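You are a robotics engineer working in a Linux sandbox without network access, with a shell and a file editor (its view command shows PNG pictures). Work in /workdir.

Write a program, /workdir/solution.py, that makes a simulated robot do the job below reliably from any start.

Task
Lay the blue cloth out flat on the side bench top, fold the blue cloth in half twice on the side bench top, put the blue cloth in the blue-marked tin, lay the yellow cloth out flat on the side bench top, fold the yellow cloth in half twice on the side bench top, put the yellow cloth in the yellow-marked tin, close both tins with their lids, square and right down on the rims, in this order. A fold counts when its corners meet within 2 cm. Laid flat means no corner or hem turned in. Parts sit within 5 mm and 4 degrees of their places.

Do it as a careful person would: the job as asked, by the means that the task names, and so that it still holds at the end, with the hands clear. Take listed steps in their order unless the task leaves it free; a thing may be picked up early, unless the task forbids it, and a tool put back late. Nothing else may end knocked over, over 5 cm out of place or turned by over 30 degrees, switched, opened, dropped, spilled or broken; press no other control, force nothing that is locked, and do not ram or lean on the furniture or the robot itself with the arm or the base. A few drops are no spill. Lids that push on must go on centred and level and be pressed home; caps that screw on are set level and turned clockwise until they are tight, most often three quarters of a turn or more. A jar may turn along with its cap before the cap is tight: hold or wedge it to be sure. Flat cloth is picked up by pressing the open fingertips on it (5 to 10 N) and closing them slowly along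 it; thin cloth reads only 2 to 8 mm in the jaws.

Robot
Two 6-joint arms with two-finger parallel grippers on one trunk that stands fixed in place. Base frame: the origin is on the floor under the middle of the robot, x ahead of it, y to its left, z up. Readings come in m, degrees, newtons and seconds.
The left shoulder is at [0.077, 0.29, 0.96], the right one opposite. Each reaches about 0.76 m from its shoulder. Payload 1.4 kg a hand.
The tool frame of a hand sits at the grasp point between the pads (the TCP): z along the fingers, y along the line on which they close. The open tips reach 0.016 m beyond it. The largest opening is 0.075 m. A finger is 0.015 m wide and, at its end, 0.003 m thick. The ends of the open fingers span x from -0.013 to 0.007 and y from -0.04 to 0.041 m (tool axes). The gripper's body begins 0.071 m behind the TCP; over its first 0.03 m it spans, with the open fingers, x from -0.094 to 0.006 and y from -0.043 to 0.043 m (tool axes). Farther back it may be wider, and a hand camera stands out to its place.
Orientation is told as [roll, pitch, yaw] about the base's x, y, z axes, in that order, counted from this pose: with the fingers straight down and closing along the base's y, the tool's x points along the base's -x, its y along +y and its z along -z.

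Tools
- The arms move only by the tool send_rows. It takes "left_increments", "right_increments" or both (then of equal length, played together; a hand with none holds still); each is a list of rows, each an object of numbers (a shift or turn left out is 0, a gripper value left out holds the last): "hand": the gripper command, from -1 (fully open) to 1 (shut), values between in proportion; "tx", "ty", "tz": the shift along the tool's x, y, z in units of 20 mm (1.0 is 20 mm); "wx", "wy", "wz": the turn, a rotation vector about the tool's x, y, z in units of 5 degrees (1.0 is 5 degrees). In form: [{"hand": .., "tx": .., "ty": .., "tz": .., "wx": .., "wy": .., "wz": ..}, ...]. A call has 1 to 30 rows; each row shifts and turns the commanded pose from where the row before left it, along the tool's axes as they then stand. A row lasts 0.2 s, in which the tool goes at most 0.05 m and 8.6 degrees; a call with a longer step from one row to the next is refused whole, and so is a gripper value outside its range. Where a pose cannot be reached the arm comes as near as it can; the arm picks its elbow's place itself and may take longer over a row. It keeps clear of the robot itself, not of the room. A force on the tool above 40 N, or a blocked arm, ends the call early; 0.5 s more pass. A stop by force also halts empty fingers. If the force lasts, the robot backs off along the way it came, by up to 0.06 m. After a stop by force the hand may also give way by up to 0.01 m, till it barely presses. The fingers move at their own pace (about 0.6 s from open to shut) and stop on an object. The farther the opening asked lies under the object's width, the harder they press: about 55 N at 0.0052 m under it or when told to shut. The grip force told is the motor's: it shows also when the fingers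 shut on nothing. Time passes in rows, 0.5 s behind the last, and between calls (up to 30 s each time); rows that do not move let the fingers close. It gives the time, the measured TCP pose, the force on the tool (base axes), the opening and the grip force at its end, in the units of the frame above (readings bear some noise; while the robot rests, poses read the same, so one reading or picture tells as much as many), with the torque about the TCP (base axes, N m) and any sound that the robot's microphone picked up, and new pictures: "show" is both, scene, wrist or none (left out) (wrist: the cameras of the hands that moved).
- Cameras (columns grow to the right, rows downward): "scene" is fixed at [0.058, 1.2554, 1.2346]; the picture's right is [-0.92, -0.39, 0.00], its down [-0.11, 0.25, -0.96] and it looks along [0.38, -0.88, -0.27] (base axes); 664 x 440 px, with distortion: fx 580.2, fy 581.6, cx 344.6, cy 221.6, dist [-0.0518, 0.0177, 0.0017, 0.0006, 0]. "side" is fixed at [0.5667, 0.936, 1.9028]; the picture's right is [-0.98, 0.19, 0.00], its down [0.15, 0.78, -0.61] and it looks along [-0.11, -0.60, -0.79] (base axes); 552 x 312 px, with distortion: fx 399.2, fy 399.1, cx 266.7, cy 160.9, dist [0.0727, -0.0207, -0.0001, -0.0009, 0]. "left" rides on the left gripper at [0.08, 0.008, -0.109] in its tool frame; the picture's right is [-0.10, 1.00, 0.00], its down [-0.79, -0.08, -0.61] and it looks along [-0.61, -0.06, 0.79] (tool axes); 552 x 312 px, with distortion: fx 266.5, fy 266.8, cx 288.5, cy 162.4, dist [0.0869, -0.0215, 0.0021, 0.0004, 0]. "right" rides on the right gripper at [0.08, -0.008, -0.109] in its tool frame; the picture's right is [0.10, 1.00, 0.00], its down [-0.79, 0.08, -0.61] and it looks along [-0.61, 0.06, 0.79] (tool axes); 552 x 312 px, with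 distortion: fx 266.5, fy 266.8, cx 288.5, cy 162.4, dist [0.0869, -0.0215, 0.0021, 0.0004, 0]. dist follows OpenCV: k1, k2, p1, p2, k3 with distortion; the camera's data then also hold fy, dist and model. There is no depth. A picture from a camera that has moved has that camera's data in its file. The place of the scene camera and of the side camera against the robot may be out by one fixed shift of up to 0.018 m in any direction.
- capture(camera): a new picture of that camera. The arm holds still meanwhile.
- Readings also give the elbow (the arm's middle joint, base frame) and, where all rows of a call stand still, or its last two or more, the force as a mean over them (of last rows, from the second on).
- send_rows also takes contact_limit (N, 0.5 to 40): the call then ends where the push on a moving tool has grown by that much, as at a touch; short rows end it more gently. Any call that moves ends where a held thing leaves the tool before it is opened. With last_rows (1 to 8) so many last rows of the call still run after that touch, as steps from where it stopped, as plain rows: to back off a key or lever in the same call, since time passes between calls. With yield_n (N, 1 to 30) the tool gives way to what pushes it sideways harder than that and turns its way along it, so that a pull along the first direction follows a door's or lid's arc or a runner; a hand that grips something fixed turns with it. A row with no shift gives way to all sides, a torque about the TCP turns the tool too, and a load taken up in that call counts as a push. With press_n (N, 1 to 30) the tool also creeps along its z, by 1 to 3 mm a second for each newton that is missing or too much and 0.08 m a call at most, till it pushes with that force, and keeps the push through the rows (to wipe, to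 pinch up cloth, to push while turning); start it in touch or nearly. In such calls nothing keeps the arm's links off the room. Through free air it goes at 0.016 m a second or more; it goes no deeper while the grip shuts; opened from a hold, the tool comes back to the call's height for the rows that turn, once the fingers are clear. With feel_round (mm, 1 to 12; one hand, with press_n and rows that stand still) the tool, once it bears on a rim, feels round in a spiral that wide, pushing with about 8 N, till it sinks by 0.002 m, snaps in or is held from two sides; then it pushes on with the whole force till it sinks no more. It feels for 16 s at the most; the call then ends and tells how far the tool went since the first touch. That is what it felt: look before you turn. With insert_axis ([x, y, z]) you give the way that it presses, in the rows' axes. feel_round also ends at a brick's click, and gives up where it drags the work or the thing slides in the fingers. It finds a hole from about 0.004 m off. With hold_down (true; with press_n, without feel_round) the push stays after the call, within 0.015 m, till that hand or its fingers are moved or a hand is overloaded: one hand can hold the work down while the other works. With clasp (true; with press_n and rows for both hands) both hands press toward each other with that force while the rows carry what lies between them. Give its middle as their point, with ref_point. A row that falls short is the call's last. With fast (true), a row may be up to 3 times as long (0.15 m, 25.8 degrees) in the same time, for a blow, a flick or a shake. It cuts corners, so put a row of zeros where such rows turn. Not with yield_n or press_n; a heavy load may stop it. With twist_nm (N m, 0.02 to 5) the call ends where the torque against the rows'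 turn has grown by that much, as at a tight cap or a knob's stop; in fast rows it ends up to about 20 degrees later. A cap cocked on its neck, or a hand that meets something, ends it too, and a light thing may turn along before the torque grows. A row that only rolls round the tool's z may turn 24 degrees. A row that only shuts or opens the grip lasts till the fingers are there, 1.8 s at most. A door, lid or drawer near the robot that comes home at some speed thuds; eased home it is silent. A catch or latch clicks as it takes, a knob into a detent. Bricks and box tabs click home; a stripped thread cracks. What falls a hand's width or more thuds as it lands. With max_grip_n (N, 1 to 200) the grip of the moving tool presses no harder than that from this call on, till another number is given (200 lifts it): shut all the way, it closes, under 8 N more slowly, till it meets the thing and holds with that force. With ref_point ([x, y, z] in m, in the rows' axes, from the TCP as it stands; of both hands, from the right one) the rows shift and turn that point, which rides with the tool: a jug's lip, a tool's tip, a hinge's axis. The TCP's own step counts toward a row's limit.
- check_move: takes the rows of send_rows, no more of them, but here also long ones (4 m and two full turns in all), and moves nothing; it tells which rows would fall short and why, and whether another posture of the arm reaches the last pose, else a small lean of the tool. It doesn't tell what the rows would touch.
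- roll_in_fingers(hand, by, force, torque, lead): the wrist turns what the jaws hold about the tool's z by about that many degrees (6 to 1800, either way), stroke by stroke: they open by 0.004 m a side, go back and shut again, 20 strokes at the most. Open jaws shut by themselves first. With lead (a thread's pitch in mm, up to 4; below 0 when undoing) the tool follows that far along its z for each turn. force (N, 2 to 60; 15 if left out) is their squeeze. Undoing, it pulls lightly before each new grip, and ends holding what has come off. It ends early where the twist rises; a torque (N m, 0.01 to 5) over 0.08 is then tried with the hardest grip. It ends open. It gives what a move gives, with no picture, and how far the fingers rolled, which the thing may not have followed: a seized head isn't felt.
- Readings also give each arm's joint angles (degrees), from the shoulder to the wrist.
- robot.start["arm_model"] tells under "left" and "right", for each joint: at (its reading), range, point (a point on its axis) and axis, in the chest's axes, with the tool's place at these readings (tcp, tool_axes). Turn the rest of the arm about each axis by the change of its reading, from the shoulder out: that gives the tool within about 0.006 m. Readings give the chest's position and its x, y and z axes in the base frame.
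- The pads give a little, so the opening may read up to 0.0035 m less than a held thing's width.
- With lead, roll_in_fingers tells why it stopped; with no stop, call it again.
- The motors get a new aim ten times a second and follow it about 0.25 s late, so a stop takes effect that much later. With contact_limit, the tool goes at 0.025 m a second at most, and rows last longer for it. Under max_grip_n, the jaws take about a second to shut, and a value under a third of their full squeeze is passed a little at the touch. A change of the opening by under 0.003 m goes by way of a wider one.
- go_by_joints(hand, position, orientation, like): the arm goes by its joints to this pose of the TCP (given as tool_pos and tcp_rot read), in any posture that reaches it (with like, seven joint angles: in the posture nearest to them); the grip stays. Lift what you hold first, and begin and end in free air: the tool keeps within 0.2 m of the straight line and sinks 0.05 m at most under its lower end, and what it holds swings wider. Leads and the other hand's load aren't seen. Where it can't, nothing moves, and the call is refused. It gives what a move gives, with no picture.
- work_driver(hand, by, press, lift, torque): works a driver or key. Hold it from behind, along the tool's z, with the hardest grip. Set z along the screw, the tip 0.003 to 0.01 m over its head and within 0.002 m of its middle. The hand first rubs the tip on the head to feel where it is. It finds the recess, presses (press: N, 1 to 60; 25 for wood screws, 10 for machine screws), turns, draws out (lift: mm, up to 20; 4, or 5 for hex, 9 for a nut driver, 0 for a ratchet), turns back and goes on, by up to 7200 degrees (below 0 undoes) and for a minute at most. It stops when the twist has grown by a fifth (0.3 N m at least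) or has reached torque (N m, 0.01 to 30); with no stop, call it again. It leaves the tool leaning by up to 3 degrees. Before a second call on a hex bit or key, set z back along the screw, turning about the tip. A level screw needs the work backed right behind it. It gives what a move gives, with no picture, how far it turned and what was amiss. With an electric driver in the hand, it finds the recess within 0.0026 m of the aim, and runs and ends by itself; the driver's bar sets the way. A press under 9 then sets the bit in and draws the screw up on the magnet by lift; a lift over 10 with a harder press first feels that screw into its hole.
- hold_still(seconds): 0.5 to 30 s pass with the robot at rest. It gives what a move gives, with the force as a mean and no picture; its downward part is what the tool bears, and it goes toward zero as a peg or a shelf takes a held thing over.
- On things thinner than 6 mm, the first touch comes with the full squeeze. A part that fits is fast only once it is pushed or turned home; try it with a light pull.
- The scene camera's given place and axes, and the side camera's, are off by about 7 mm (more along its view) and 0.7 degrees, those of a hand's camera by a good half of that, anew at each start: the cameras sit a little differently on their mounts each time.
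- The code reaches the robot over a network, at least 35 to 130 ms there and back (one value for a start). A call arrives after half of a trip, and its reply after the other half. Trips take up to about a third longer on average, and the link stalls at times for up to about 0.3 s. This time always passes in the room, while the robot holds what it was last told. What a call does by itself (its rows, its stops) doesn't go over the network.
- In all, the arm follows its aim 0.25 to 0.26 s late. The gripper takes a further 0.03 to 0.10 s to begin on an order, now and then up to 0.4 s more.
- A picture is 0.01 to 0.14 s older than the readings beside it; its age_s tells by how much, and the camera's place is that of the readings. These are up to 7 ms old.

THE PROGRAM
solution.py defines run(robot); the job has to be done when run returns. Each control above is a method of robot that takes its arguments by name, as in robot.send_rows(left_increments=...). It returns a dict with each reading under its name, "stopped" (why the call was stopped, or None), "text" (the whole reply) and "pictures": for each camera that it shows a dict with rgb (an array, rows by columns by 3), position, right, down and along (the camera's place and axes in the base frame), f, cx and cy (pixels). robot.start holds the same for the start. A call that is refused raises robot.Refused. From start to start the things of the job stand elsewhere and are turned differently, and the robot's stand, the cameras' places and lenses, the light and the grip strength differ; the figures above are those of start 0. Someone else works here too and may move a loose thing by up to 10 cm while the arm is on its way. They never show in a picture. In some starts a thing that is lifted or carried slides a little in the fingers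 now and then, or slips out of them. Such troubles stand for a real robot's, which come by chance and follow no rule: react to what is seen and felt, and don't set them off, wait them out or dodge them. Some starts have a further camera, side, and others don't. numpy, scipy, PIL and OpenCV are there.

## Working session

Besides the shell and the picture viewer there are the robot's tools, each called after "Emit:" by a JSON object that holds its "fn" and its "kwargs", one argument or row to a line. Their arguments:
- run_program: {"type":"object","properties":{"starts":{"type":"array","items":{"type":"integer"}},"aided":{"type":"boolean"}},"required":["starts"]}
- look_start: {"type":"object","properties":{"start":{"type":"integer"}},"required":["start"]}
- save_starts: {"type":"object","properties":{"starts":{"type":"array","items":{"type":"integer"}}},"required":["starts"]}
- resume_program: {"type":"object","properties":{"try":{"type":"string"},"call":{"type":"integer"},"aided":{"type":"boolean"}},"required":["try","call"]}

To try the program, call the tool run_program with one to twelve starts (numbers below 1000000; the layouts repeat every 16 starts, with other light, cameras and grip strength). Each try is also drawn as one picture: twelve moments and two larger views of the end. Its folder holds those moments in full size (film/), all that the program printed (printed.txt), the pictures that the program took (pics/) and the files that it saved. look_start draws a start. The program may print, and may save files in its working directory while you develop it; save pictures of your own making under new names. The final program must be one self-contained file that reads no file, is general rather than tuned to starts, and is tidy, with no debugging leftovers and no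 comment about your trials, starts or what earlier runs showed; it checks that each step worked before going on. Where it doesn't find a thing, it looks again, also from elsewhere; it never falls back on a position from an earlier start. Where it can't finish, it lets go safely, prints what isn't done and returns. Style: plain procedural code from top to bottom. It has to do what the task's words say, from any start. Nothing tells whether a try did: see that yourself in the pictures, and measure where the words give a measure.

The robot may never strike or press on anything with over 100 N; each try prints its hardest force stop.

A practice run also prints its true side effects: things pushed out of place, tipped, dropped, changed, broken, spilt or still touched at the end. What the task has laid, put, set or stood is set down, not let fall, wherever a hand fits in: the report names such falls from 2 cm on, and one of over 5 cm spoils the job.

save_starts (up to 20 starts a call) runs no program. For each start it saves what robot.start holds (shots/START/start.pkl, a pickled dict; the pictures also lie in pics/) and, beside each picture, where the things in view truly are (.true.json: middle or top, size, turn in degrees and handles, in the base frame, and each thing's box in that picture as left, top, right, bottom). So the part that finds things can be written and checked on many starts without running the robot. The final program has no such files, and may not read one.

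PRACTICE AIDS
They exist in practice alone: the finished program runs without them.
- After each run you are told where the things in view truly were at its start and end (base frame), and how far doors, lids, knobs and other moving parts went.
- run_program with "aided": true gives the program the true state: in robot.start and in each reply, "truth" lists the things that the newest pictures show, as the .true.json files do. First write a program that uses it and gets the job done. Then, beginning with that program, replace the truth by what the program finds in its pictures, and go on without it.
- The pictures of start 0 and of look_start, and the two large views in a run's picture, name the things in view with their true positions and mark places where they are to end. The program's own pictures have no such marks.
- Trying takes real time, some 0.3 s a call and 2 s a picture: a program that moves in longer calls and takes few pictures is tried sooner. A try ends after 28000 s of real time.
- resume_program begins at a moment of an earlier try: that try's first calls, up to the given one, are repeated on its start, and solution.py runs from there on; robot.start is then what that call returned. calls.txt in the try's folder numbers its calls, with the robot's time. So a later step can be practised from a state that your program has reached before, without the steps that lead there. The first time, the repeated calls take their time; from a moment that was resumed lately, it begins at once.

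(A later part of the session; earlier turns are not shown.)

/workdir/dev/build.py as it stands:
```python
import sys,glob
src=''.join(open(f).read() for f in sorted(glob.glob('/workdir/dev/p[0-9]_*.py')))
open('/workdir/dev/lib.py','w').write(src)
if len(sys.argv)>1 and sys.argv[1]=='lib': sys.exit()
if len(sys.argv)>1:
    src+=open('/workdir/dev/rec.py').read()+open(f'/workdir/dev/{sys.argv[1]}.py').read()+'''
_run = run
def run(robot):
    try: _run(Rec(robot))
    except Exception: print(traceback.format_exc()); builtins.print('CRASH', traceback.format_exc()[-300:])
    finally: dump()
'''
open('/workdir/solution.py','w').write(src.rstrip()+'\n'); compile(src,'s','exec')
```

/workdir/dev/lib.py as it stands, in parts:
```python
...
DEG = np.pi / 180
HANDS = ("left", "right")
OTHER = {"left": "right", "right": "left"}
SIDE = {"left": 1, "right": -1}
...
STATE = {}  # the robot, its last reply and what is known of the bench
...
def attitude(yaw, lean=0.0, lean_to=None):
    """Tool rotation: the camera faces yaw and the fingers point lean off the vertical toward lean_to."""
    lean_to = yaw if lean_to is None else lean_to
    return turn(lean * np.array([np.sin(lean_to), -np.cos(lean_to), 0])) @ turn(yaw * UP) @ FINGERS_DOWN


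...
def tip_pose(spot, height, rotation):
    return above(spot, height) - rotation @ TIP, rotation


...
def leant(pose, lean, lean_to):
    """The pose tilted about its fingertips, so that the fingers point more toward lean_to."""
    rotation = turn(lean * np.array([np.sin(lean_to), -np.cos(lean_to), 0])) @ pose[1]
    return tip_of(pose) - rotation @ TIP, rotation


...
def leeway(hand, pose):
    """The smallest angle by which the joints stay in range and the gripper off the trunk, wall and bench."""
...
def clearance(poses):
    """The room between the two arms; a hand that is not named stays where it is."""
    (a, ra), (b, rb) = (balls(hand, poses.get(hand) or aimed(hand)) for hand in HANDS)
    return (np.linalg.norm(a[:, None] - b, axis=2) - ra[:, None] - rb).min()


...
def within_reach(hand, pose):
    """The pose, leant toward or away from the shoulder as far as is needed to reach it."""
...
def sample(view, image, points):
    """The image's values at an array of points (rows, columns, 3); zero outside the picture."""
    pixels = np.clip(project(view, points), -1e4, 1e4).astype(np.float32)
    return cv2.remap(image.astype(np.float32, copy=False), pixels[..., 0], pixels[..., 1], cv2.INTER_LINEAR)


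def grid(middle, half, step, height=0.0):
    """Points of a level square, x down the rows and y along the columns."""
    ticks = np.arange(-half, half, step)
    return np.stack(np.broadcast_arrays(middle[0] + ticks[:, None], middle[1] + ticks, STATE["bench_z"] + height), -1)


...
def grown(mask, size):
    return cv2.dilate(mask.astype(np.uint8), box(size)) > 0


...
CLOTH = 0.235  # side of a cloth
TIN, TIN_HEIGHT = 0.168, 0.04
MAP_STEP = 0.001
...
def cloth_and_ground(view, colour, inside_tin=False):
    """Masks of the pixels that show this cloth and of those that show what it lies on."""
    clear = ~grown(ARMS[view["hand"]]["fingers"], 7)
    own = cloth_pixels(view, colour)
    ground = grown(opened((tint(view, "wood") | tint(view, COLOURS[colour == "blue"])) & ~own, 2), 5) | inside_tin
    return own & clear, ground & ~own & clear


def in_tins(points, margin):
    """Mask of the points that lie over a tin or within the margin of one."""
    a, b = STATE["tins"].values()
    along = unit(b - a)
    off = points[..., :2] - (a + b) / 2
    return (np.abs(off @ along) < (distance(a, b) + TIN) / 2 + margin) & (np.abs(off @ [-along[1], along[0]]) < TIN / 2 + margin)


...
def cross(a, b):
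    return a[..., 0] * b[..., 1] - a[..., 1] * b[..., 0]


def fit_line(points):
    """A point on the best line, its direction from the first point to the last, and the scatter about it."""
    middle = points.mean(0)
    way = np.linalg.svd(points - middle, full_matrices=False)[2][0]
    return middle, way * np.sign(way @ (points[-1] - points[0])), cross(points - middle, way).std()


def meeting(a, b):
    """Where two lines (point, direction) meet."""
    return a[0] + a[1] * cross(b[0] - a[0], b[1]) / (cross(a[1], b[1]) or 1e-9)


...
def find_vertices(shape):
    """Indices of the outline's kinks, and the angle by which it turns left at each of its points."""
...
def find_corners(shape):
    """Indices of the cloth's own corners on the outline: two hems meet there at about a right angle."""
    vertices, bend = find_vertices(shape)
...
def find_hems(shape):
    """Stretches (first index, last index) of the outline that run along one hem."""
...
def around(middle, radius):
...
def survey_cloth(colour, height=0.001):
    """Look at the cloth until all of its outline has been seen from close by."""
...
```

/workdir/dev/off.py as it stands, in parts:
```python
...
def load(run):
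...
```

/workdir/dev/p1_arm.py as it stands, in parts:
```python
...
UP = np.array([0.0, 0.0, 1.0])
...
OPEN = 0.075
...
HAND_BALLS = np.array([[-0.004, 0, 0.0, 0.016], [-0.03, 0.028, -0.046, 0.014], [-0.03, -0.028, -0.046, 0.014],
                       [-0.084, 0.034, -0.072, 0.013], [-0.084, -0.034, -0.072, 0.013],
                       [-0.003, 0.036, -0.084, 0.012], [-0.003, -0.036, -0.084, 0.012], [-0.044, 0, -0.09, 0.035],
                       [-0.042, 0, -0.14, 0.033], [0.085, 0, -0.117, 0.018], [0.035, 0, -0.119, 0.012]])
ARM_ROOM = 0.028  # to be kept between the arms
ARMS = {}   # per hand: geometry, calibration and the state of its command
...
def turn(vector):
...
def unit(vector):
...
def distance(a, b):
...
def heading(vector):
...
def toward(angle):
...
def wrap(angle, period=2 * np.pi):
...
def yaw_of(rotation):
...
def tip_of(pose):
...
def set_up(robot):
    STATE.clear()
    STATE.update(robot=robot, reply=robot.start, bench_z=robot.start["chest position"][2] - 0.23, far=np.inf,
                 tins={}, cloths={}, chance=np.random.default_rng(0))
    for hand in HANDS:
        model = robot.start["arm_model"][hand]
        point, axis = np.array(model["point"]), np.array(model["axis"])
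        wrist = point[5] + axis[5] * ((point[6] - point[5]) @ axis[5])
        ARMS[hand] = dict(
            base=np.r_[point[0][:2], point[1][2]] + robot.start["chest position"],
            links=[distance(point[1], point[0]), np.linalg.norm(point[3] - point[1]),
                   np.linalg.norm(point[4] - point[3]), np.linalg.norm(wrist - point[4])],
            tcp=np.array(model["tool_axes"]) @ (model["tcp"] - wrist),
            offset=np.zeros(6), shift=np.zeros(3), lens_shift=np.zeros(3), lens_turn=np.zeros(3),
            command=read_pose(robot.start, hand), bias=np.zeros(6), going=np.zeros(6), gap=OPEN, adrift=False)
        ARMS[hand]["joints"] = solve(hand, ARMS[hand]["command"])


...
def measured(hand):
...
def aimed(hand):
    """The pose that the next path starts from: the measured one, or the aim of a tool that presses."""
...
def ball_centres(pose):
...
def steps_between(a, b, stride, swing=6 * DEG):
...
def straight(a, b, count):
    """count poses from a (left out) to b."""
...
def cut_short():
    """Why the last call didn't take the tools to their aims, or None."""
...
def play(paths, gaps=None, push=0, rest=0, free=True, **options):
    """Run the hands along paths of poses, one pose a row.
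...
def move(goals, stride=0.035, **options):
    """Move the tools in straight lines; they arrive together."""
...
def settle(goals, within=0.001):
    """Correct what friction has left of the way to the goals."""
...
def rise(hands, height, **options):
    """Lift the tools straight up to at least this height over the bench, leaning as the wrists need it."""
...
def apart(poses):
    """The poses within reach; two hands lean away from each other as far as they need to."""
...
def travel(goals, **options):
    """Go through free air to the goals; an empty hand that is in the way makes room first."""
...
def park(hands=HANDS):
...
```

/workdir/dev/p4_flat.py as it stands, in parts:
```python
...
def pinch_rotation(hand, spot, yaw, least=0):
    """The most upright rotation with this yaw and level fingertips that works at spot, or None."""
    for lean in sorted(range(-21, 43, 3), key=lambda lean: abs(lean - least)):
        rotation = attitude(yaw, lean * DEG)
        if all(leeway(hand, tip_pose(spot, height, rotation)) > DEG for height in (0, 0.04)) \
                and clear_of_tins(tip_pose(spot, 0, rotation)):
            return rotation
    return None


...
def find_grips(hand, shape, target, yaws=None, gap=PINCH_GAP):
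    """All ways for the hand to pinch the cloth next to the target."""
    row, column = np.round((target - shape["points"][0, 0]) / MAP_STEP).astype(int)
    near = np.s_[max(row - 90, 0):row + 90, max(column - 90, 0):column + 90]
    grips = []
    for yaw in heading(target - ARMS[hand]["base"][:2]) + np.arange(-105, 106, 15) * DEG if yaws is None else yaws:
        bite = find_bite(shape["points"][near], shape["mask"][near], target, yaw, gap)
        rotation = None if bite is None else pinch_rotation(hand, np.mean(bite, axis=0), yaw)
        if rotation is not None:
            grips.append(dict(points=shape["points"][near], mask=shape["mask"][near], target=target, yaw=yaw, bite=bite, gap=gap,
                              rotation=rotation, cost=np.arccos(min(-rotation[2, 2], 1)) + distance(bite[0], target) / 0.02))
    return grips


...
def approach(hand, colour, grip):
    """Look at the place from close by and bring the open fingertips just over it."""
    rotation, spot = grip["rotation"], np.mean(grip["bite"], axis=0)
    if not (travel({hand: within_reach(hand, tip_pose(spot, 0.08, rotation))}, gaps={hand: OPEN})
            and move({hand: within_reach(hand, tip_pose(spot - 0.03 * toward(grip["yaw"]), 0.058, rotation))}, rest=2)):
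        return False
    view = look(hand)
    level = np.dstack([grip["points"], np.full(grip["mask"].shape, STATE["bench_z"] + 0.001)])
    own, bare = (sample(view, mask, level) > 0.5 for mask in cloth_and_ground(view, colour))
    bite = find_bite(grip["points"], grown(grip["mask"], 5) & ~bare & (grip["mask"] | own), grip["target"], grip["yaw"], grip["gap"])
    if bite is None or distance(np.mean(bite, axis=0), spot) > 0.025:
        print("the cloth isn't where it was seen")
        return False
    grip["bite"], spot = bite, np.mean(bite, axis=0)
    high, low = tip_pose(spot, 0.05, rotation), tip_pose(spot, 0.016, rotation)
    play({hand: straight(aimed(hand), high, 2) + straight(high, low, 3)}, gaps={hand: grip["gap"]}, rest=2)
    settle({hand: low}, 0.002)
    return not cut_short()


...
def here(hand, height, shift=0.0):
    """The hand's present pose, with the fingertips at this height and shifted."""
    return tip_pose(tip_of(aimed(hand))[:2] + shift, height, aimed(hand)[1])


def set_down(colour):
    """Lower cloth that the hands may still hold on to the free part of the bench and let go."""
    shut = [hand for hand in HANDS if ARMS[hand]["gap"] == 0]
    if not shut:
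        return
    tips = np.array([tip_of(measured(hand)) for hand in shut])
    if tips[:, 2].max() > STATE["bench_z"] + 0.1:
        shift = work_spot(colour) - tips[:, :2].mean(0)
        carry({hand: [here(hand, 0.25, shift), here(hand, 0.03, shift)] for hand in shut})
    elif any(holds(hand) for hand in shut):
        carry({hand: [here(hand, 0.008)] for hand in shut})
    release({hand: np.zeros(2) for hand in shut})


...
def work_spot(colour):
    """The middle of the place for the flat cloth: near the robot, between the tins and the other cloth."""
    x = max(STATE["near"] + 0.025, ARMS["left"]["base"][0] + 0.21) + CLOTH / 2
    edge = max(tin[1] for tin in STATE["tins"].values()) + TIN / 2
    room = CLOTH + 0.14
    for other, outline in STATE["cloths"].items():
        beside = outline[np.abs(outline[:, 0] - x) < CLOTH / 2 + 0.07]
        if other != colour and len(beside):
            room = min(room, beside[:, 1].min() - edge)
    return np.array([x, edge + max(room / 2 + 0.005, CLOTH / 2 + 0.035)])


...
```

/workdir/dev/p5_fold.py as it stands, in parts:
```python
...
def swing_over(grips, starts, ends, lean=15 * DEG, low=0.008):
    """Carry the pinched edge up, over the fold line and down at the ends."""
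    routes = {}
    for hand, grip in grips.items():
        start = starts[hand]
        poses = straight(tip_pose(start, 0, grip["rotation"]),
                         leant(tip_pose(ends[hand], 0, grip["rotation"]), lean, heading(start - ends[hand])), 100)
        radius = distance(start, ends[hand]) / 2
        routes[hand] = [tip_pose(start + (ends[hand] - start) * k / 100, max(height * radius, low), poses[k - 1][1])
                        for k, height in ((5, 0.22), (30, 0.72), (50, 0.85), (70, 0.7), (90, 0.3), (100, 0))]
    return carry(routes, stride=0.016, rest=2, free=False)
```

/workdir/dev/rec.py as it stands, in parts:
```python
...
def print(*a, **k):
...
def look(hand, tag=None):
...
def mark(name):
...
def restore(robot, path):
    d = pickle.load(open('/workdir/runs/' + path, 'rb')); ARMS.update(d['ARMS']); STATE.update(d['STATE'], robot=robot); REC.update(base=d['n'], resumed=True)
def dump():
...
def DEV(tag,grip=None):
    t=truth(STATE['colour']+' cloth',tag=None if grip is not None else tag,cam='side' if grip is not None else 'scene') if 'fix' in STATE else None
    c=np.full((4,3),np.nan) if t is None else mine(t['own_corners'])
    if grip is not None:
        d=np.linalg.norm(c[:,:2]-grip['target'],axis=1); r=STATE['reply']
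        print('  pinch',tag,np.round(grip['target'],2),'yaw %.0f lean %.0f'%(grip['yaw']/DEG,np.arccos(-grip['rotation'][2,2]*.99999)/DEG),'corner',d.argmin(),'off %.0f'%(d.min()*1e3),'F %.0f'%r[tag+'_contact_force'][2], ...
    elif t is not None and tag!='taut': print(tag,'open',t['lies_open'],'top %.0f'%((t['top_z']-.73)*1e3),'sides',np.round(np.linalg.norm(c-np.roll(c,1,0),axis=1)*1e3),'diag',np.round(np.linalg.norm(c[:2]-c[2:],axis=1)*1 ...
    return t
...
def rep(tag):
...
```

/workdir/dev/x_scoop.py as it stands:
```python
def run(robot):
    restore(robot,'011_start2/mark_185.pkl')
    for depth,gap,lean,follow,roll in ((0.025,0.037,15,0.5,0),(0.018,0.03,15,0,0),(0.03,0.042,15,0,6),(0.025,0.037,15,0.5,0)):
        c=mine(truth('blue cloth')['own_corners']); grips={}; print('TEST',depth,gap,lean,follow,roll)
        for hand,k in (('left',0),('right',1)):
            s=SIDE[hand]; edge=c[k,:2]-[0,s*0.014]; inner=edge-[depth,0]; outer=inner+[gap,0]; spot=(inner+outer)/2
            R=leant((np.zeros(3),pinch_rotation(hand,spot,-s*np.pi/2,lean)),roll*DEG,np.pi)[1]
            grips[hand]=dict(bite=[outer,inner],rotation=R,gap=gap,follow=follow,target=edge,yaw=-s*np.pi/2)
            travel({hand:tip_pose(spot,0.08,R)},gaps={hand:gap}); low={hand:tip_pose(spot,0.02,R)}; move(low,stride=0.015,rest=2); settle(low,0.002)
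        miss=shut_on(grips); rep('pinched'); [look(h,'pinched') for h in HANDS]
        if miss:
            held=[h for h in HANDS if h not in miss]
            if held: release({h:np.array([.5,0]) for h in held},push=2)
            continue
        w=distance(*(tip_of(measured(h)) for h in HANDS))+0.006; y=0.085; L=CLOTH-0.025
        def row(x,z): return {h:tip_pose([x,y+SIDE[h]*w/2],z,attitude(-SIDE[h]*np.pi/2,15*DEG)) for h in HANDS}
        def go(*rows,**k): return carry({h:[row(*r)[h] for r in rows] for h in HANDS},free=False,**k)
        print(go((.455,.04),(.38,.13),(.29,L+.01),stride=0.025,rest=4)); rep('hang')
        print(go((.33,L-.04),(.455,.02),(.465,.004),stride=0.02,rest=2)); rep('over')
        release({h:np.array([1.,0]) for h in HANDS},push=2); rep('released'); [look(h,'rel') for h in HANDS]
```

```bash
cd /workdir/dev; cat > t_a.py <<'E'
from off import *
D=load('019_start2'); STATE['tins']={'blue':np.array([.35,-.9]),'yellow':np.array([.53,-.9])}
def best(tips,yaws,z,share):
    for lean in range(0,91,6):
        for way in sorted(range(-180,1,15),key=lambda w:abs(w+90)):
            P={h:leant(tip_pose(tips[h],z,attitude(yaws[h]*DEG)),SIDE[h]*lean*share[h]*DEG,way*DEG) for h in HANDS}
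            P={h:within_reach(h,P[h]) for h in HANDS}
            if all(leeway(h,P[h])>DEG for h in HANDS) and clearance(P)>0.028: return lean,way
for yaws in ((-90,90),(-60,60),(-45,45),(0,0),(-45,-30),(45,30),(-90,0),(0,90)):
  Y=dict(zip(HANDS,yaws))
  for near in HANDS:
    xs={near:0.325,OTHER[near]:0.42}
    print(yaws,'near',near,[[best({h:[xs[h],y] for h in HANDS},Y,0,s) for s in ({'left':.5,'right':.5},{near:0,OTHER[near]:1})] for y in (-0.12,0.04,0.2)])
for yaws in ((0,0),(-45,45),(-90,90),(-45,-45),(-60,0)):
    Y=dict(zip(HANDS,yaws)); print('side by side',yaws,[[best({h:[x,SIDE[h]*.0475] for h in HANDS},Y,0,s) for s in ({'left':.5,'right':.5},{'left':0,'right':1})] for x in (0.3,0.42,0.52)])
E
python3 t_a.py
```

```text
(-90, 90) near left [[(36, -45), (42, -60)], [(36, -30), None], [(48, -45), None]]
(-90, 90) near right [[(42, -135), None], [(36, -135), None], [(12, -150), (12, -120)]]
(-60, 60) near left [[(42, -45), (60, -60)], [(48, -15), None], [(54, -45), None]]
(-60, 60) near right [[(60, -135), None], [(36, -150), None], [(18, -165), (12, -180)]]
(-45, 45) near left [[(54, -45), (60, -60)], [(60, -45), None], [(54, -45), None]]
(-45, 45) near right [[(60, -120), None], [(48, -165), None], [(24, -180), (36, -135)]]
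(0, 0) near left [[(54, -60), None], [(48, -45), None], [(48, -45), None]]
(0, 0) near right [[(48, -150), None], [(48, -120), None], [(54, -120), (30, -120)]]
(-45, -30) near left [[(54, -15), None], [(84, -105), None], [(84, -105), None]]
(-45, -30) near right [[(48, -135), (78, -90)], [(48, -135), (72, -90)], [(48, -135), (36, -135)]]
(45, 30) near left [[(30, -60), (36, -60)], [(30, -45), (36, -60)], [(24, -45), (24, -45)]]
(45, 30) near right [[(84, -75), None], [(48, -180), None], [(36, -180), None]]
(-90, 0) near left [[(48, -45), (60, -45)], [(66, -45), None], [(48, -75), (42, 0)]]
(-90, 0) near right [[(78, -165), None], [(60, -135), None], [(54, -150), None]]
(0, 90) near left [[(54, -30), None], [(66, -30), None], [None, None]]
(0, 90) near right [[(60, -135), None], [(42, -165), (72, -150)], [(24, -165), (48, -105)]]
side by side (0, 0) [[(24, -90), (24, -90)], [(24, -90), (24, -90)], [(6, -90), (6, -90)]]
side by side (-45, 45) [[(60, -120), (48, -120)], [(60, -120), (48, -120)], [(66, -105), (60, -90)]]
side by side (-90, 90) [[(72, -90), None], [(72, -90), None], [(72, -90), None]]
side by side (-45, -45) [[(36, -105), (36, -105)], [(36, -105), (36, -105)], [(30, -90), (30, -90)]]
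side by side (-60, 0) [[(48, -90), None], [(48, -90), None], [(42, -90), (36, -75)]]
```

```bash
cd /workdir/dev; cat > t_a.py <<'E'
from off import *
D=load('019_start2'); STATE['tins']={'blue':np.array([.35,-.9]),'yellow':np.array([.53,-.9])}; STATE['far']=.69
for x0 in (0.29,0.33):
 for near in HANDS:
  xs={near:x0,OTHER[near]:x0+0.19}
  for y in (-0.15,-0.08,0,0.08,0.15,0.22):
    row=[]
    for z in (0,0.1,0.25):
        O={h:[(abs(l),l,tip_pose([xs[h],y],z,attitude(-SIDE[h]*90*DEG,l*DEG))) for l in range(-24,43,6)] for h in HANDS}
        O={h:[o for o in O[h] if leeway(h,o[2])>DEG] for h in HANDS}
        R=sorted((a[0]+b[0],a[1],b[1]) for a in O['left'] for b in O['right'] if clearance({'left':a[2],'right':b[2]})>.03)
        row.append(R[0][1:] if R else None)
    print(x0,'near',near,y,row)
E
python3 t_a.py
```

```text
0.29 near left -0.15 [(18, 6), (30, 0), (36, 36)]
0.29 near left -0.08 [(18, 6), (18, 18), (24, 42)]
0.29 near left 0 [(6, 24), (18, 24), None]
0.29 near left 0.08 [(0, 36), (6, 42), None]
0.29 near left 0.15 [None, None, None]
0.29 near left 0.22 [None, None, None]
0.29 near right -0.15 [None, None, None]
0.29 near right -0.08 [(36, 0), (42, 6), None]
0.29 near right 0 [(18, 12), (24, 18), None]
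0.29 near right 0.08 [(0, 24), (12, 24), (42, 24)]
0.29 near right 0.15 [(0, 24), (0, 30), (42, 36)]
0.29 near right 0.22 [(0, 30), (0, 36), None]
0.33 near left -0.15 [(24, 6), (30, 12), None]
0.33 near left -0.08 [(12, 24), (24, 24), None]
0.33 near left 0 [(6, 42), (18, 42), None]
0.33 near left 0.08 [None, None, None]
0.33 near left 0.15 [None, None, None]
0.33 near left 0.22 [None, None, None]
0.33 near right -0.15 [None, None, None]
0.33 near right -0.08 [None, None, None]
0.33 near right 0 [(36, 12), (42, 18), None]
0.33 near right 0.08 [(18, 18), (30, 24), None]
0.33 near right 0.15 [(6, 24), (18, 30), None]
0.33 near right 0.22 [(0, 36), (0, 42), None]
```

```bash
cd /workdir; python3 - <<'E'
import json,glob,numpy as np
for s in range(16):
    T={}
    for f in glob.glob(f'shots/{s}/pics/*.true.json'):
        d=json.load(open(f))
        for t in (d if isinstance(d,list) else d.get('things',d)): T[t['name']]=t
    b=T['side bench top']['top']; e=b[1]-.18+.084
    o=[]
    for c in ('blue','yellow'):
        P=np.array(T[c+' cloth']['corners']+T[c+' cloth']['own_corners']); o.append('%s x %.2f-%.2f dy %.2f-%.2f'%(c,P[:,0].min(),P[:,0].max(),P[:,1].min()-e,P[:,1].max()-e))
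    print(s,'near %.2f edge %.2f'%(b[0]-.254,e),*o)
E
```

```text
0 near 0.28 edge -0.14 blue x 0.33-0.44 dy 0.35-0.53 yellow x 0.54-0.73 dy 0.37-0.52
1 near 0.28 edge -0.09 blue x 0.29-0.40 dy 0.33-0.54 yellow x 0.53-0.74 dy 0.29-0.44
2 near 0.23 edge -0.14 blue x 0.24-0.36 dy 0.22-0.47 yellow x 0.43-0.66 dy 0.44-0.56
3 near 0.28 edge -0.14 blue x 0.36-0.45 dy 0.27-0.51 yellow x 0.54-0.76 dy 0.35-0.49
4 near 0.18 edge -0.09 blue x 0.20-0.30 dy 0.25-0.45 yellow x 0.41-0.62 dy 0.32-0.43
5 near 0.18 edge -0.14 blue x 0.28-0.37 dy 0.31-0.54 yellow x 0.43-0.67 dy 0.42-0.52
6 near 0.28 edge -0.24 blue x 0.32-0.43 dy 0.37-0.55 yellow x 0.51-0.65 dy 0.33-0.50
7 near 0.23 edge -0.14 blue x 0.26-0.37 dy 0.35-0.57 yellow x 0.49-0.72 dy 0.39-0.56
8 near 0.18 edge -0.14 blue x 0.28-0.38 dy 0.25-0.47 yellow x 0.40-0.64 dy 0.33-0.43
9 near 0.28 edge -0.19 blue x 0.37-0.46 dy 0.24-0.47 yellow x 0.57-0.76 dy 0.33-0.47
10 near 0.23 edge -0.14 blue x 0.25-0.34 dy 0.27-0.45 yellow x 0.38-0.60 dy 0.37-0.47
11 near 0.28 edge -0.24 blue x 0.36-0.46 dy 0.30-0.49 yellow x 0.55-0.77 dy 0.34-0.46
12 near 0.23 edge -0.14 blue x 0.31-0.42 dy 0.22-0.48 yellow x 0.48-0.68 dy 0.32-0.48
13 near 0.28 edge -0.24 blue x 0.36-0.49 dy 0.33-0.52 yellow x 0.54-0.78 dy 0.40-0.54
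14 near 0.23 edge -0.09 blue x 0.31-0.44 dy 0.33-0.54 yellow x 0.50-0.71 dy 0.30-0.46
15 near 0.23 edge -0.14 blue x 0.28-0.45 dy 0.32-0.52 yellow x 0.42-0.62 dy 0.36-0.52
```

```bash
cd /workdir; cat > dev/p4_hold.py <<'E'


# ---------------------------------------------------------------- pinching cloth

PINCH_GAP = 0.034
PINCH_PUSH = 6.0  # friction adds about 3 N
MARGIN = 0.007  # from the cloth's edge to a fingertip
SCOOP_DEPTH = 0.018


def clear_of_tins(pose):
    centres, radii = ball_centres(pose), HAND_BALLS[:, 3]
    low = centres[:, 2] - radii < STATE["bench_z"] + TIN_HEIGHT + 0.005
    return not in_tins(centres[low], radii[low] + 0.005).any()


def pinch_rotation(hand, spot, yaw):
    """The most upright rotation with this yaw and level fingertips that works at spot, or None."""
    for lean in sorted(range(-21, 43, 3), key=abs):
        rotation = attitude(yaw, lean * DEG)
        if all(leeway(hand, tip_pose(spot, height, rotation)) > DEG for height in (0, 0.04)) \
                and clear_of_tins(tip_pose(spot, 0, rotation)):
            return rotation
    return None


def find_bite(grip, mask):
    """The places (outer, inner) of the two fingertips nearest to the grip's target, or None.

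    With both on the cloth they pinch up its top layer. In a scoop the outer one starts
    on the bench beyond the edge and takes all layers.
    """
    points, target = grip["points"], grip["target"]
    depth = ndimage.distance_transform_edt(mask) * MAP_STEP
    away = np.linalg.norm(points - target, axis=2)
    across = toward(grip["yaw"] + np.pi / 2)
    if grip["scoop"]:
        inner = points.reshape(-1, 2)[np.where(depth >= SCOOP_DEPTH, away, 1).argmin()]
        for reach, way in itertools.product(np.arange(0.018, 0.034, 0.002), (across, -across)):
            if distance(inner, target) < 0.045 and not mask[tuple(((inner + reach * way - points[0, 0]) / MAP_STEP).astype(int))]:
                return inner + (reach + grip["gap"] - PINCH_GAP + 0.011) * way, inner
        return None
    rows, columns = np.round(across * grip["gap"] / 2 / MAP_STEP).astype(int)
    room = np.minimum(np.roll(depth, (rows, columns), (0, 1)), np.roll(depth, (-rows, -columns), (0, 1)))
    spot = points.reshape(-1, 2)[np.where(room >= MARGIN, away, 1).argmin()]
    if distance(spot, target) > 0.025 + grip["gap"] / 2:
        return None
    return sorted([spot + across * grip["gap"] / 2, spot - across * grip["gap"] / 2], key=lambda tip: distance(tip, target))


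def find_grips(hand, shape, target, scoop=False):
    """All ways for the hand to pinch the cloth next to the target."""
    row, column = np.round((target - shape["points"][0, 0]) / MAP_STEP).astype(int)
    near = np.s_[max(row - 90, 0):row + 90, max(column - 90, 0):column + 90]
    grips = []
    for yaw in heading(target - ARMS[hand]["base"][:2]) + np.arange(-105, 106, 15) * DEG:
        grip = dict(points=shape["points"][near], mask=shape["mask"][near], target=target, yaw=yaw, gap=PINCH_GAP, scoop=scoop)
        bite = find_bite(grip, grip["mask"])
        rotation = None if bite is None or in_tins(np.array(bite), 0.022).any() else pinch_rotation(hand, np.mean(bite, axis=0), yaw)
        if rotation is not None:
            cost = np.arccos(min(-rotation[2, 2], 1)) + (0 if scoop else distance(bite[0], target) / 0.02)
            grips.append(dict(grip, bite=bite, rotation=rotation, cost=cost))
    return grips


def holds(hand):
    return STATE["reply"][hand + "_finger_gap"] > 0.0007


def approach(hand, colour, grip):
    """Look at the place from close by and bring the open fingertips just over it."""
    rotation, spot = grip["rotation"], np.mean(grip["bite"], axis=0)
    if not (travel({hand: within_reach(hand, tip_pose(spot, 0.08, rotation))}, gaps={hand: OPEN})
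            and move({hand: within_reach(hand, tip_pose(spot - 0.03 * toward(grip["yaw"]), 0.058, rotation))}, rest=2)):
        return False
    view = look(hand)
    level = np.dstack([grip["points"], np.full(grip["mask"].shape, STATE["bench_z"] + 0.001)])
    own, bare = (sample(view, mask, level) > 0.5 for mask in cloth_and_ground(view, colour))
    bite = find_bite(grip, grown(grip["mask"], 41 if grip["scoop"] else 5) & ~bare & (grip["mask"] | own))
    if bite is None or distance(np.mean(bite, axis=0), spot) > 0.025:
        print("the cloth isn't where it was seen")
        return False
    grip["bite"], spot = bite, np.mean(bite, axis=0)
    high, low = tip_pose(spot, 0.05, rotation), tip_pose(spot, 0.018, rotation)
    play({hand: straight(aimed(hand), high, 2) + straight(high, low, 3)}, gaps={hand: distance(*bite)}, rest=2)
    settle({hand: low}, 0.002)
    return not cut_short()


def shut_on(grips):
    """Press the fingertips down and shut them slowly; return the hands that got nothing, open and lifted again."""
    paths, gaps = {}, {}
    for hand, grip in grips.items():
        outer, inner = grip["bite"]
        down = end = tip_pose((outer + inner) / 2, 0, grip["rotation"])
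        if grip["scoop"]:
            end = leant(tip_pose(0.1 * outer + 0.9 * inner, 0, grip["rotation"]), 4 * DEG, heading(inner - outer))
        paths[hand] = straight(aimed(hand), down, 5) + [down] * 2 + straight(down, end, 20)
        gaps[hand] = distance(outer, inner) * np.r_[np.ones(6), np.linspace(1, 0, 21)]
    done = play(paths, gaps, push=[0, 0, 0, 0, 0, PINCH_PUSH / 2, PINCH_PUSH], rest=3, free=False)
    for hand in grips:
        DEV(hand, grips[hand])
    missed = [hand for hand in grips if not (done and holds(hand))]
    if missed:
        play({hand: [aimed(hand)] * 6 for hand in missed}, {hand: gaps[hand][::-4] for hand in missed},
             push=PINCH_PUSH / 2 * done, free=False)
        rise(missed, 0.06, stride=0.02)
    return missed


def pinch(colour, grips):
    """Pinch the cloth with one hand or with both at once, trying again with a wider bite where it fails."""
    missed = list(grips)
    for _ in range(3):
        if not all(approach(hand, colour, grips[hand]) for hand in missed):
            return False
        missed = shut_on({hand: grips[hand] for hand in missed})
        if not missed:
            return all(holds(hand) for hand in grips)
        for hand in missed:
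            grips[hand]["gap"] += 0.007
    return False


def release(shifts, gap=PINCH_GAP, push=0.0):
    """Open the fingers while the hands shift, which smooths the pinched cloth out, and lift them."""
    play({hand: [aimed(hand)] * 2 + straight(aimed(hand), (aimed(hand)[0] + np.r_[shift, 0], aimed(hand)[1]), 10)
          for hand, shift in shifts.items()},
         gaps={hand: np.r_[0, np.linspace(0, gap, 10)] for hand in shifts}, push=[push / 2, push], rest=1, free=False)
    rise(shifts, 0.08, stride=0.02)


def carry(route, stride=0.025, **options):
    """Move the hands in step through a list of their poses; tell whether they still hold cloth."""
    paths = {hand: [] for hand in route[0]}
    last = {hand: aimed(hand) for hand in paths}
    for goals in map(apart, route):
        count = max(steps_between(last[hand], goals[hand], stride) for hand in paths)
        for poses in zip(*(straight(last[hand], goals[hand], count) for hand in paths)):
            for hand, pose in apart(dict(zip(paths, poses))).items():
                paths[hand].append(pose)
        last = goals
    return play(paths, free=False, **options) and all(holds(hand) for hand in paths)


def here(hand, height, shift=0.0):
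    """The hand's present pose, with the fingertips at this height and shifted."""
    return tip_pose(tip_of(aimed(hand))[:2] + shift, height, aimed(hand)[1])


def work_spot(colour):
    """The middle of the place for the flat cloth: near the robot, between the tins and the other cloth."""
    x = max(STATE["near"] + 0.03, ARMS["left"]["base"][0] + 0.22) + CLOTH / 2
    edge = max(tin[1] for tin in STATE["tins"].values()) + TIN / 2
    room = CLOTH + 0.16
    for other, outline in STATE["cloths"].items():
        beside = outline[np.abs(outline[:, 0] - x) < CLOTH / 2 + 0.06]
        if other != colour and len(beside):
            room = min(room, beside[:, 1].min() - edge)
    return np.array([x, edge + max(room / 2 + 0.01, CLOTH / 2 + 0.045)])


def set_down(colour):
    """Lower cloth that the hands may still hold on to the free part of the bench and let go."""
    shut = [hand for hand in HANDS if ARMS[hand]["gap"] == 0]
    if not shut:
        return
    tips = np.array([tip_of(measured(hand)) for hand in shut])
    if any(holds(hand) for hand in shut):
        if tips[:, 2].max() > STATE["bench_z"] + 0.1:
            shift = work_spot(colour) - tips[:, :2].mean(0)
            carry([{hand: here(hand, 0.22, shift) for hand in shut}])
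        carry([{hand: here(hand, 0.02) for hand in shut}])
    release({hand: np.zeros(2) for hand in shut})


# ---------------------------------------------------------------- holding an edge with both hands

def tilted_away(hand, grips):
    """The pose in which a hand that holds its grip leaves room for the other one, or None."""
    grip, other = grips[hand], grips[OTHER[hand]]
    spot, other_spot = np.mean(grip["bite"], axis=0), other["bite"][1]
    for lean in range(0, 46, 9):
        pose = within_reach(hand, leant(tip_pose(grip["bite"][1], 0.004, grip["rotation"]), lean * DEG, heading(other_spot - spot)))
        if leeway(hand, pose) > 0 and clear_of_tins(pose) and all(
                clearance({hand: pose, OTHER[hand]: tip_pose(other_spot - back * toward(other["yaw"]), height, other["rotation"])})
                > ARM_ROOM for back, height in ((0, 0), (0, 0.08), (0.03, 0.058))):
            return pose
    return None


def plan_hold(shape, edges, scoop=False, ways=(1, -1)):
    """The best grips on the two ends of one of the edges (cost, end, end, shortfall), or None.

    The edge is to be turned to run along y. Then the hands have the plan's yaws, and the
    edge faces along x (way +1) or against it (way -1).
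    """
    options, known = [], {}
    for cost, first, last, shortfall in edges:
        for ends, shift in (((first, last), shortfall / 2), ((last, first), -shortfall / 2)):
            twist = wrap(np.pi / 2 - heading(ends[0] - ends[1]))
            way = 1 if cross(ends[0] - ends[1], shape["middle"] - ends[1]) > 0 else -1
            if abs(twist) > 115 * DEG or way not in ways:
                continue
            keys = [(hand, *end) for hand, end in zip(HANDS, ends)]
            for key in set(keys) - set(known):
                known[key] = find_grips(key[0], shape, np.array(key[1:]), scoop)
            for pair in itertools.product(*(known[key] for key in keys)):
                wanted = np.array([grip["yaw"] + twist for grip in pair])
                yaws = np.clip(wanted, -55 * DEG, 55 * DEG)
                effort = sum(grip["cost"] for grip in pair) + (2 * abs(wanted - yaws) + 0.6 * abs(yaws)).sum() + abs(twist)
                options.append(dict(cost=cost + effort / 2, grips=dict(zip(HANDS, pair)), yaws=dict(zip(HANDS, yaws)),
                                    way=way, twist=twist, shift=shift))
    for plan in sorted(options, key=lambda plan: plan["cost"])[:300]:
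        for plan["first"] in HANDS:
            if tilted_away(plan["first"], plan["grips"]):
                return plan
    return None


def pinch_in_turn(colour, plan):
    grips, first = plan["grips"], plan["first"]
    return pinch(colour, {first: grips[first]}) and carry([{first: tilted_away(first, grips) or here(first, 0.004)}]) \
        and pinch(colour, {OTHER[first]: grips[OTHER[first]]})


def span():
    return distance(*(tip_of(measured(hand)) for hand in HANDS))


def edge_at(plan, x, y, height, twist=0.0):
    """Poses of the hands that hold the edge with its middle at x, y, turned by twist from the y axis."""
    return {hand: tip_pose([x, y] + toward(np.pi / 2 + twist) * SIDE[hand] * plan["width"] / 2, height,
                           attitude(plan["yaws"][hand] + twist)) for hand in HANDS}


def hang(plan, x, y, height):
    """Lift the pinched edge to this place and turn it to run along y."""
    first, last = {hand: here(hand, 0.05) for hand in HANDS}, edge_at(plan, x, y, height)
    route = [first]
    for k, poses in enumerate(zip(*(straight(first[hand], last[hand], 4) for hand in HANDS))):
        left, right = (tip_of(pose)[:2] for pose in poses)
        route.append({hand: tip_pose((left + right) / 2 + SIDE[hand] * unit(left - right) * plan["width"] / 2,
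                                     height * (0.55, 0.8, 0.95, 1)[k], pose[1]) for hand, pose in zip(HANDS, poses)})
    return carry(route, rest=3)


def let_go(plan):
    """Press the held corners down and stroke them outward."""
    shifts = {hand: toward(heading(grip["bite"][0] - grip["bite"][1]) + plan["yaws"][hand] - grip["yaw"]) * 0.7 * PINCH_GAP
              for hand, grip in plan["grips"].items()}
    release(shifts, push=4)
E
cat > dev/p5_flat.py <<'E'


# ---------------------------------------------------------------- laying flat

def spread(plan, middle):
    """Lift the cloth by the held edge, pull that taut and lay the cloth down, trailing behind it."""
    way, high = plan["way"], CLOTH + 0.03
    first, last = middle[0] - way * (CLOTH / 2 + 0.07), middle[0] + way * (CLOTH / 2 - 0.015)
    if way > 0:
        first = max(first, STATE["near"] - 0.03, ARMS["left"]["base"][0] + 0.18)
    plan["width"] = span()
    y = middle[1] + max(plan["width"] - CLOTH + 0.03, 0) / 2
    if not hang(plan, first, y, high):
        return False
    while span() > plan["width"] - 0.011 and plan["width"] < 1.3 * CLOTH:
        plan["width"] += 0.016
        y = middle[1] + max(plan["width"] - CLOTH + 0.03, 0) / 2
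        if not carry([edge_at(plan, first, y, high)], stride=0.004, rest=2):
            return False
    print("taut at %.3f of %.3f" % (span(), plan["width"]))
    plan["width"] = span() + 0.004
    if not carry([edge_at(plan, x, y, height) for x, height in (
            (first, high - 0.03), (first + way * 0.07, CLOTH - 0.05), (last - way * 0.02, 0.025), (last - way * 0.007, 0.012),
            (last - way * 0.002, 0.005), (last, 0))], stride=0.02):
        return False
    let_go(plan)
    return True


def draw_out(colour, shape):
    """Lift the heap by a corner, or else by a tip of it, and trail it over the free part of the bench."""
    corners, (vertices, bend) = find_corners(shape), find_vertices(shape)
    options = [(grip["cost"] + 2 * (k not in corners) + (not shape["hem"][k]) + STATE["chance"].uniform(0, 0.7)
                + tried_before(grip["target"]), grip)
               for k in list(vertices[bend[vertices] > 0]) + list(range(0, len(bend), 80))
               for grip in find_grips("left", shape, shape["outline"][k])]
    if not options:
        return False
    grip = min(options, key=lambda option: option[0])[1]
    STATE["tried"].append(grip["target"])
    if not pinch(colour, {"left": grip}):
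        return False
    tail, head = work_spot(colour) + [0.05, -0.1], work_spot(colour) + [-0.04, 0.17]
    rotation = attitude(np.clip(yaw_of(aimed("left")[1]), -50 * DEG, 20 * DEG))
    top = tip_pose(tail, 0.33, rotation)
    up = [here("left", 0.05), here("left", 0.2, (shape["middle"] - grip["target"]) / 2), straight(here("left", 0.33), top, 2)[0], top]
    down = [tip_pose(tail + (head - tail) * part, height, rotation) for part, height in ((0.2, 0.25), (0.9, 0.03), (1, 0.008))]
    if not (carry([{"left": pose} for pose in up], stride=0.03, rest=3) and carry([{"left": pose} for pose in down])):
        return False
    release({"left": unit(head - tail) * PINCH_GAP / 2})
    return True


def tried_before(target):
    """The extra cost of a target for the attempts that have just failed near it."""
    return 1.5 * sum(distance(target, tried) < 0.03 for tried in STATE["tried"])


def rated_edges(shape):
    """Pairs of outline points to spread the cloth by, the best first: ends of a hem, or tips far apart."""
    outline, corners, (vertices, bend) = shape["outline"], find_corners(shape), find_vertices(shape)
    pairs = []
    for first, last in find_hems(shape):
        length = (last - first) % len(outline) * 0.001
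        if 0.13 < length < 1.1 * CLOTH:
            loose = [k not in corners for k in (first, last)]
            pairs.append((max(CLOTH - length, 0) / 0.025 + 1.5 * sum(loose), first, last, (CLOTH - length) * (loose[1] - loose[0])))
    for a, b in itertools.combinations(vertices[bend[vertices] > 0], 2):
        if distance(outline[a], outline[b]) > 0.16:
            pairs.append((10 - 8 * distance(outline[a], outline[b]) + sum(k not in corners for k in (a, b)), a, b, 0))
    return sorted([(cost + STATE["chance"].uniform(0, 0.7) + tried_before(outline[a]) + tried_before(outline[b]),
                    outline[a], outline[b], shortfall) for cost, a, b, shortfall in pairs], key=lambda edge: edge[0])


def find_quad(shape):
    """Corners of the four-sided figure that fits the outline: near right, far right, far left, near left."""
    outline = shape["outline"]
    middle, _, angle = cv2.minAreaRect(outline.astype(np.float32))
    sides = []
    for normal in wrap(angle * DEG, np.pi / 2) + np.array([2, 3, 0, 1]) * np.pi / 2:
        out, along = (outline - middle) @ toward(normal), (outline - middle) @ toward(normal + np.pi / 2)
        sides.append(fit_line(outline[out.max() - out < np.minimum(along.max() - np.abs(along) - 0.01, out.max())]))
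    return np.array([meeting(sides[k], sides[(k + 1) % 4]) for k in range(4)])


def off_outline(shape, points):
    return np.linalg.norm(shape["outline"] - points[:, None], axis=2).min(1)


def lies_flat(shape):
    """Whether the footprint is the whole square, with four sharp corners."""
    quad = find_quad(shape)
    sides = np.linalg.norm(quad - np.roll(quad, 1, 0), axis=1)
    print("flat? area %.2f hem %.2f corners %d" % (shape["area"] / CLOTH ** 2, shape["hem"].mean(), len(find_corners(shape))),
          np.round(sides * 1e3), np.round(off_outline(shape, quad) * 1e3))
    return shape["area"] > 0.96 * CLOTH ** 2 and np.abs(sides / CLOTH - 1).max() < 0.06 and off_outline(shape, quad).max() < 0.012


def lay_flat(colour):
    """Spread the cloth again and again until it lies flat; return its footprint, or None."""
    for _ in range(ROUNDS):
        shape = survey_cloth(colour)
        DEV("state")
        if shape is None:
            return None
        if lies_flat(shape):
            return shape
        plan = plan_hold(shape, rated_edges(shape)[:8])
        if plan is None:
            done = draw_out(colour, shape)
        else:
            print("plan: way", plan["way"], "cost %.1f" % plan["cost"], "yaws", np.round(np.array(list(plan["yaws"].values())) / DEG))
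            STATE["tried"] += [grip["target"] for grip in plan["grips"].values()]
            done = pinch_in_turn(colour, plan) and spread(plan, work_spot(colour) + [0, plan["shift"]])
        set_down(colour)
        park(["right"])
        if done:
            STATE["cloths"][colour], STATE["tried"] = around(work_spot(colour), 0.16), []
    return None
E
cat > dev/p6_fold.py <<'E'


# ---------------------------------------------------------------- folding

def find_lower_edge(colour, middle, way, width):
    """The middle and twist of the edge that lies on the bench, facing that way, while the hands hold the other end."""
    views = [look(hand) for hand in HANDS]
    masks = [cloth_and_ground(view, colour) for view in views]
    best = (-np.inf, middle, 0.0)
    for twist in np.arange(-10, 11, 1.0) * DEG:
        points = (grid(np.zeros(2), 0.19, MAP_STEP, 0.003) * [-way, 1, 1]) @ turn(twist * UP).T + np.r_[middle, 0]
        cloth, bare = np.sum([[sample(view, mask, points) for mask in pair] for view, pair in zip(views, masks)], axis=0)
        evidence = cv2.blur(np.clip(cloth - 2 * bare, -1, 1), (int(width / MAP_STEP), 1))
        inside = cv2.blur(evidence, (1, 30))
        score = (2 * inside[165:245] - inside[135:215])[:, 150:230]
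        row, column = np.unravel_index(score.argmax(), score.shape)
        if score[row, column] > best[0]:
            best = (score[row, column], points[150 + row, 150 + column, :2], twist)
    print("lower edge %.2f" % best[0], np.round(best[1] * 1e3), "expected", np.round(middle * 1e3), "twist %.0f" % (best[2] / DEG))
    return best[1:]


def lay_doubled(colour, plan, width):
    """Lift the cloth by the held edge, lay half of it down, then turn back and lay the edge on the lower one."""
    way, grips = plan["way"], plan["grips"]
    plan["width"] = max(span(), distance(*(grip["bite"][1] for grip in grips.values()))) + 0.005
    beyond = np.mean([grip["target"] - grip["bite"][1] for grip in grips.values()], axis=0) @ turn(plan["twist"] * UP)[:2, :2].T
    drop = CLOTH - abs(beyond[0])
    x, y = work_spot(colour) + [way * CLOTH / 4 - 0.04, 0]
    if not (hang(plan, x + way * 0.03, y, drop + 0.03) and carry([edge_at(plan, x + way * ahead, y, height) for ahead, height in (
            (0.025, drop + 0.003), (-0.02, drop - 0.03), (-0.128, drop - 0.113), (-0.045 - abs(beyond[0]), 0.05))], stride=0.016, rest=2)):
        return False
    rep("half")
    middle, twist = find_lower_edge(colour, np.array([x, y + beyond[1]]), way, width)
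    x, y = middle - beyond
    if not carry([edge_at(plan, x - way * back, y, height, twist) for back, height in ((0.015, 0.022), (0.003, 0.01), (0, 0.002))],
                 stride=0.01):
        return False
    rep("over")
    let_go(plan)
    rep("released")
    return True


def first_fold(colour, shape):
    quad = find_quad(shape)
    plan = plan_hold(shape, [(0, quad[0], quad[3], 0), (1, quad[1], quad[2], 0)])
    return plan is not None and pinch(colour, plan["grips"]) and lay_doubled(colour, plan, CLOTH)


def second_fold(colour, shape):
    quad = find_quad(shape)
    plan = plan_hold(shape, [(0, quad[0], quad[1], 0), (0, quad[2], quad[3], 0)], scoop=True)
    print({k: v for k, v in plan.items() if k != "grips"})
    return plan is not None and pinch_in_turn(colour, plan) and rep("pinched") and lay_doubled(colour, plan, CLOTH / 2)
E
rm dev/p4_flat.py dev/p5_fold.py
sed -i 's/tins={}, cloths={}, chance/tins={}, cloths={}, tried=[], chance/' dev/p1_arm.py
sed -i "s/STATE.update(d\['STATE'\], robot=robot); REC/STATE.update(d['STATE'], robot=robot); STATE.setdefault('tried',[]); REC/" dev/rec.py
cat > dev/x_fold.py <<'E'

def run(robot):
    restore(robot,'011_start2/mark_185.pkl'); colour='blue'
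    shape=survey_cloth(colour); rep('flat'); lies_flat(shape)
    print(first_fold(colour,shape)); [look(h,'rel') for h in HANDS]
    park(['right']); STATE['shape']=shape=survey_cloth(colour); print(np.round(find_quad(shape)*1e3).tolist()); mark('fold1')
    print(second_fold(colour,shape)); [look(h,'rel') for h in HANDS]
    park(['right']); STATE['shape']=shape=survey_cloth(colour); print(np.round(find_quad(shape)*1e3).tolist()); mark('fold2')
E
python3 dev/build.py x_fold
```

```text
(no output)
```

Emit:
{"fn": "resume_program", "kwargs": {
  "try": "011_start2",
  "call": 185,
  "aided": true
}}

```text
start 2: the program ran to its end; ended at 502 s after 113 calls; force stops 0; side effects: none; picture: runs/022_start2/film.png
truly, at the start (base frame, m): blue cloth middle [0.307, 0.226, 0.745], its own corners [[0.269, 0.335, 0.731], [0.321, 0.257, 0.731], [0.359, 0.08, 0.731], [0.24, 0.247, 0.733]], 42% lying open; side bench top top [0.484, -0.04, 0.73], turned -90.0 degrees; blue-marked tin top [0.354, -0.22, 0.733], turned -90.0 degrees; yellow cloth middle [0.537, 0.342, 0.744], its own corners [[0.426, 0.349, 0.731], [0.479, 0.336, 0.731], [0.64, 0.364, 0.731], [0.564, 0.425, 0.731]], 31% lying open; yellow-marked tin top [0.536, -0.22, 0.733], turned -90.0 degrees; square tin lid middle [0.396, -0.425, 0.747], turned -178.0 degrees; square tin lid middle [0.645, -0.42, 0.747], turned 7.0 degrees; strapped tin pair middle [0.445, -0.22, 0.75], turned -90.0 degrees
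truly, at the end (base frame, m): blue cloth middle [0.397, 0.069, 0.737], its own corners [[0.294, 0.021, 0.732], [0.433, -0.03, 0.731], [0.327, 0.142, 0.731], [0.383, 0.186, 0.731]], 39% lying open; side bench top top [0.484, -0.04, 0.73], turned -90.0 degrees; blue-marked tin top [0.354, -0.22, 0.733], turned -90.0 degrees; yellow cloth middle [0.537, 0.342, 0.744], its own corners [[0.426, 0.349, 0.731], [0.479, 0.336, 0.731], [0.64, 0.364, 0.731], [0.564, 0.425, 0.731]], 31% lying open; yellow-marked tin top [0.536, -0.22, 0.733], turned -90.0 degrees; square tin lid middle [0.396, -0.425, 0.747], turned -178.0 degrees; square tin lid middle [0.645, -0.42, 0.747], turned 7.0 degrees; strapped tin pair middle [0.445, -0.22, 0.75], turned -90.0 degrees
```

```bash
cd /workdir; dev/L 022 . 240; grep MARK runs/022*/log.txt; python3 dev/off.py '022*' "cam!='scene' and (tag=='rel' or 'lower' in tag or 'approach' in tag or i==n-1 or i==n-2)" 4 400
```

```text
== 022_start2
[11] flat top 18 [[484, 207, 3], [497, -32, 1], [263, -48, 1], [264, 180, 1]] 0.95 []
[11] flat? area 1.01 hem 0.89 corners 2 [232 235 239 236.] [10 9 2 11.]
[24] move cut short: stopped in row 19 (left hand): the held thing left the tool
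[25] pinch left [0.25 0.17] yaw 11 lean 0 corner 3 off 13 F 4 gap 16.1
[26] pinch right [ 0.27 -0.06] yaw 4 lean 0 corner 2 off 23 F 3 gap 16.4
[44] pinch left [0.25 0.17] yaw 11 lean 0 corner 3 off 16 F 12 gap 1.8
[45] pinch right [ 0.27 -0.06] yaw 4 lean 0 corner 2 off 20 F 10 gap 1.8
[48] half top 68 [[377, 210, 1], [364, -29, 5], [340, -16, 36], [351, 175, 43]] 0.48 [[359, 157, 52, 0.0018], [361, -9, 50, 0.0018]]
[50] lower edge 1.15 [344 103.] expected [299 71.] twist -10
[52] over top 22 [[374, 213, 1], [367, -26, 6], [325, 11, 1], [363, 207, 3]] 0.51 [[373, 188, 4, 0.0018], [347, 24, 4, 0.0018]]
[55] released top 20 [[376, 241, 1], [361, -5, 1], [323, -7, 1], [355, 230, 5]] 0.55 []
[55] True
[68] [[327.0, -13.0], [461.0, -25.0], [480.0, 224.0], [354.0, 234.0]]
[69] {'cost': (1.0000911501921461), 'yaws': {'left': (-0.5120719850386917), 'right': (-0.09341279218053256)}, 'way': -1, 'twist': -1.479811801373267, 'shift': 0.0, 'first': 'left'}
[78] pinch left [ 0.33 -0.01] yaw 55 lean 0 corner 2 off 3 F 5 gap 1.6
[88] pinch right [ 0.46 -0.03] yaw 79 lean 9 corner 1 off 107 F 6 gap 1.6
[89] pinched top 23 [[381, 231, 1], [355, -6, 2], [341, -22, 3], [338, 209, 5]] 0.5 [[344, 2, 7, 0.0016], [449, -5, -1, 0.0016]]
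[92] half top 65 [[292, 53, 7], [424, -24, 1], [335, 136, 42], [361, 171, 1]] 0.34 [[363, 126, 53, 0.0016], [368, 19, 52, 0.0016]]
[94] lower edge 1.55 [344 104.] expected [299 73.] twist -10
[96] over top 34 [[290, 56, 5], [415, -12, 1], [342, 170, 1], [359, 174, 1]] 0.35 [[372, 159, 7, 0.0016], [361, 55, 11, 0.0016]]
[99] released top 35 [[285, 24, 2], [424, -27, 1], [318, 145, 1], [374, 189, 1]] 0.39 []
[99] True
[112] [[298.0, 12.0], [429.0, -20.0], [465.0, 164.0], [351.0, 179.0]]
[69 428s 115r] MARK fold1 254
[113 502s 234r] MARK fold2 298
```

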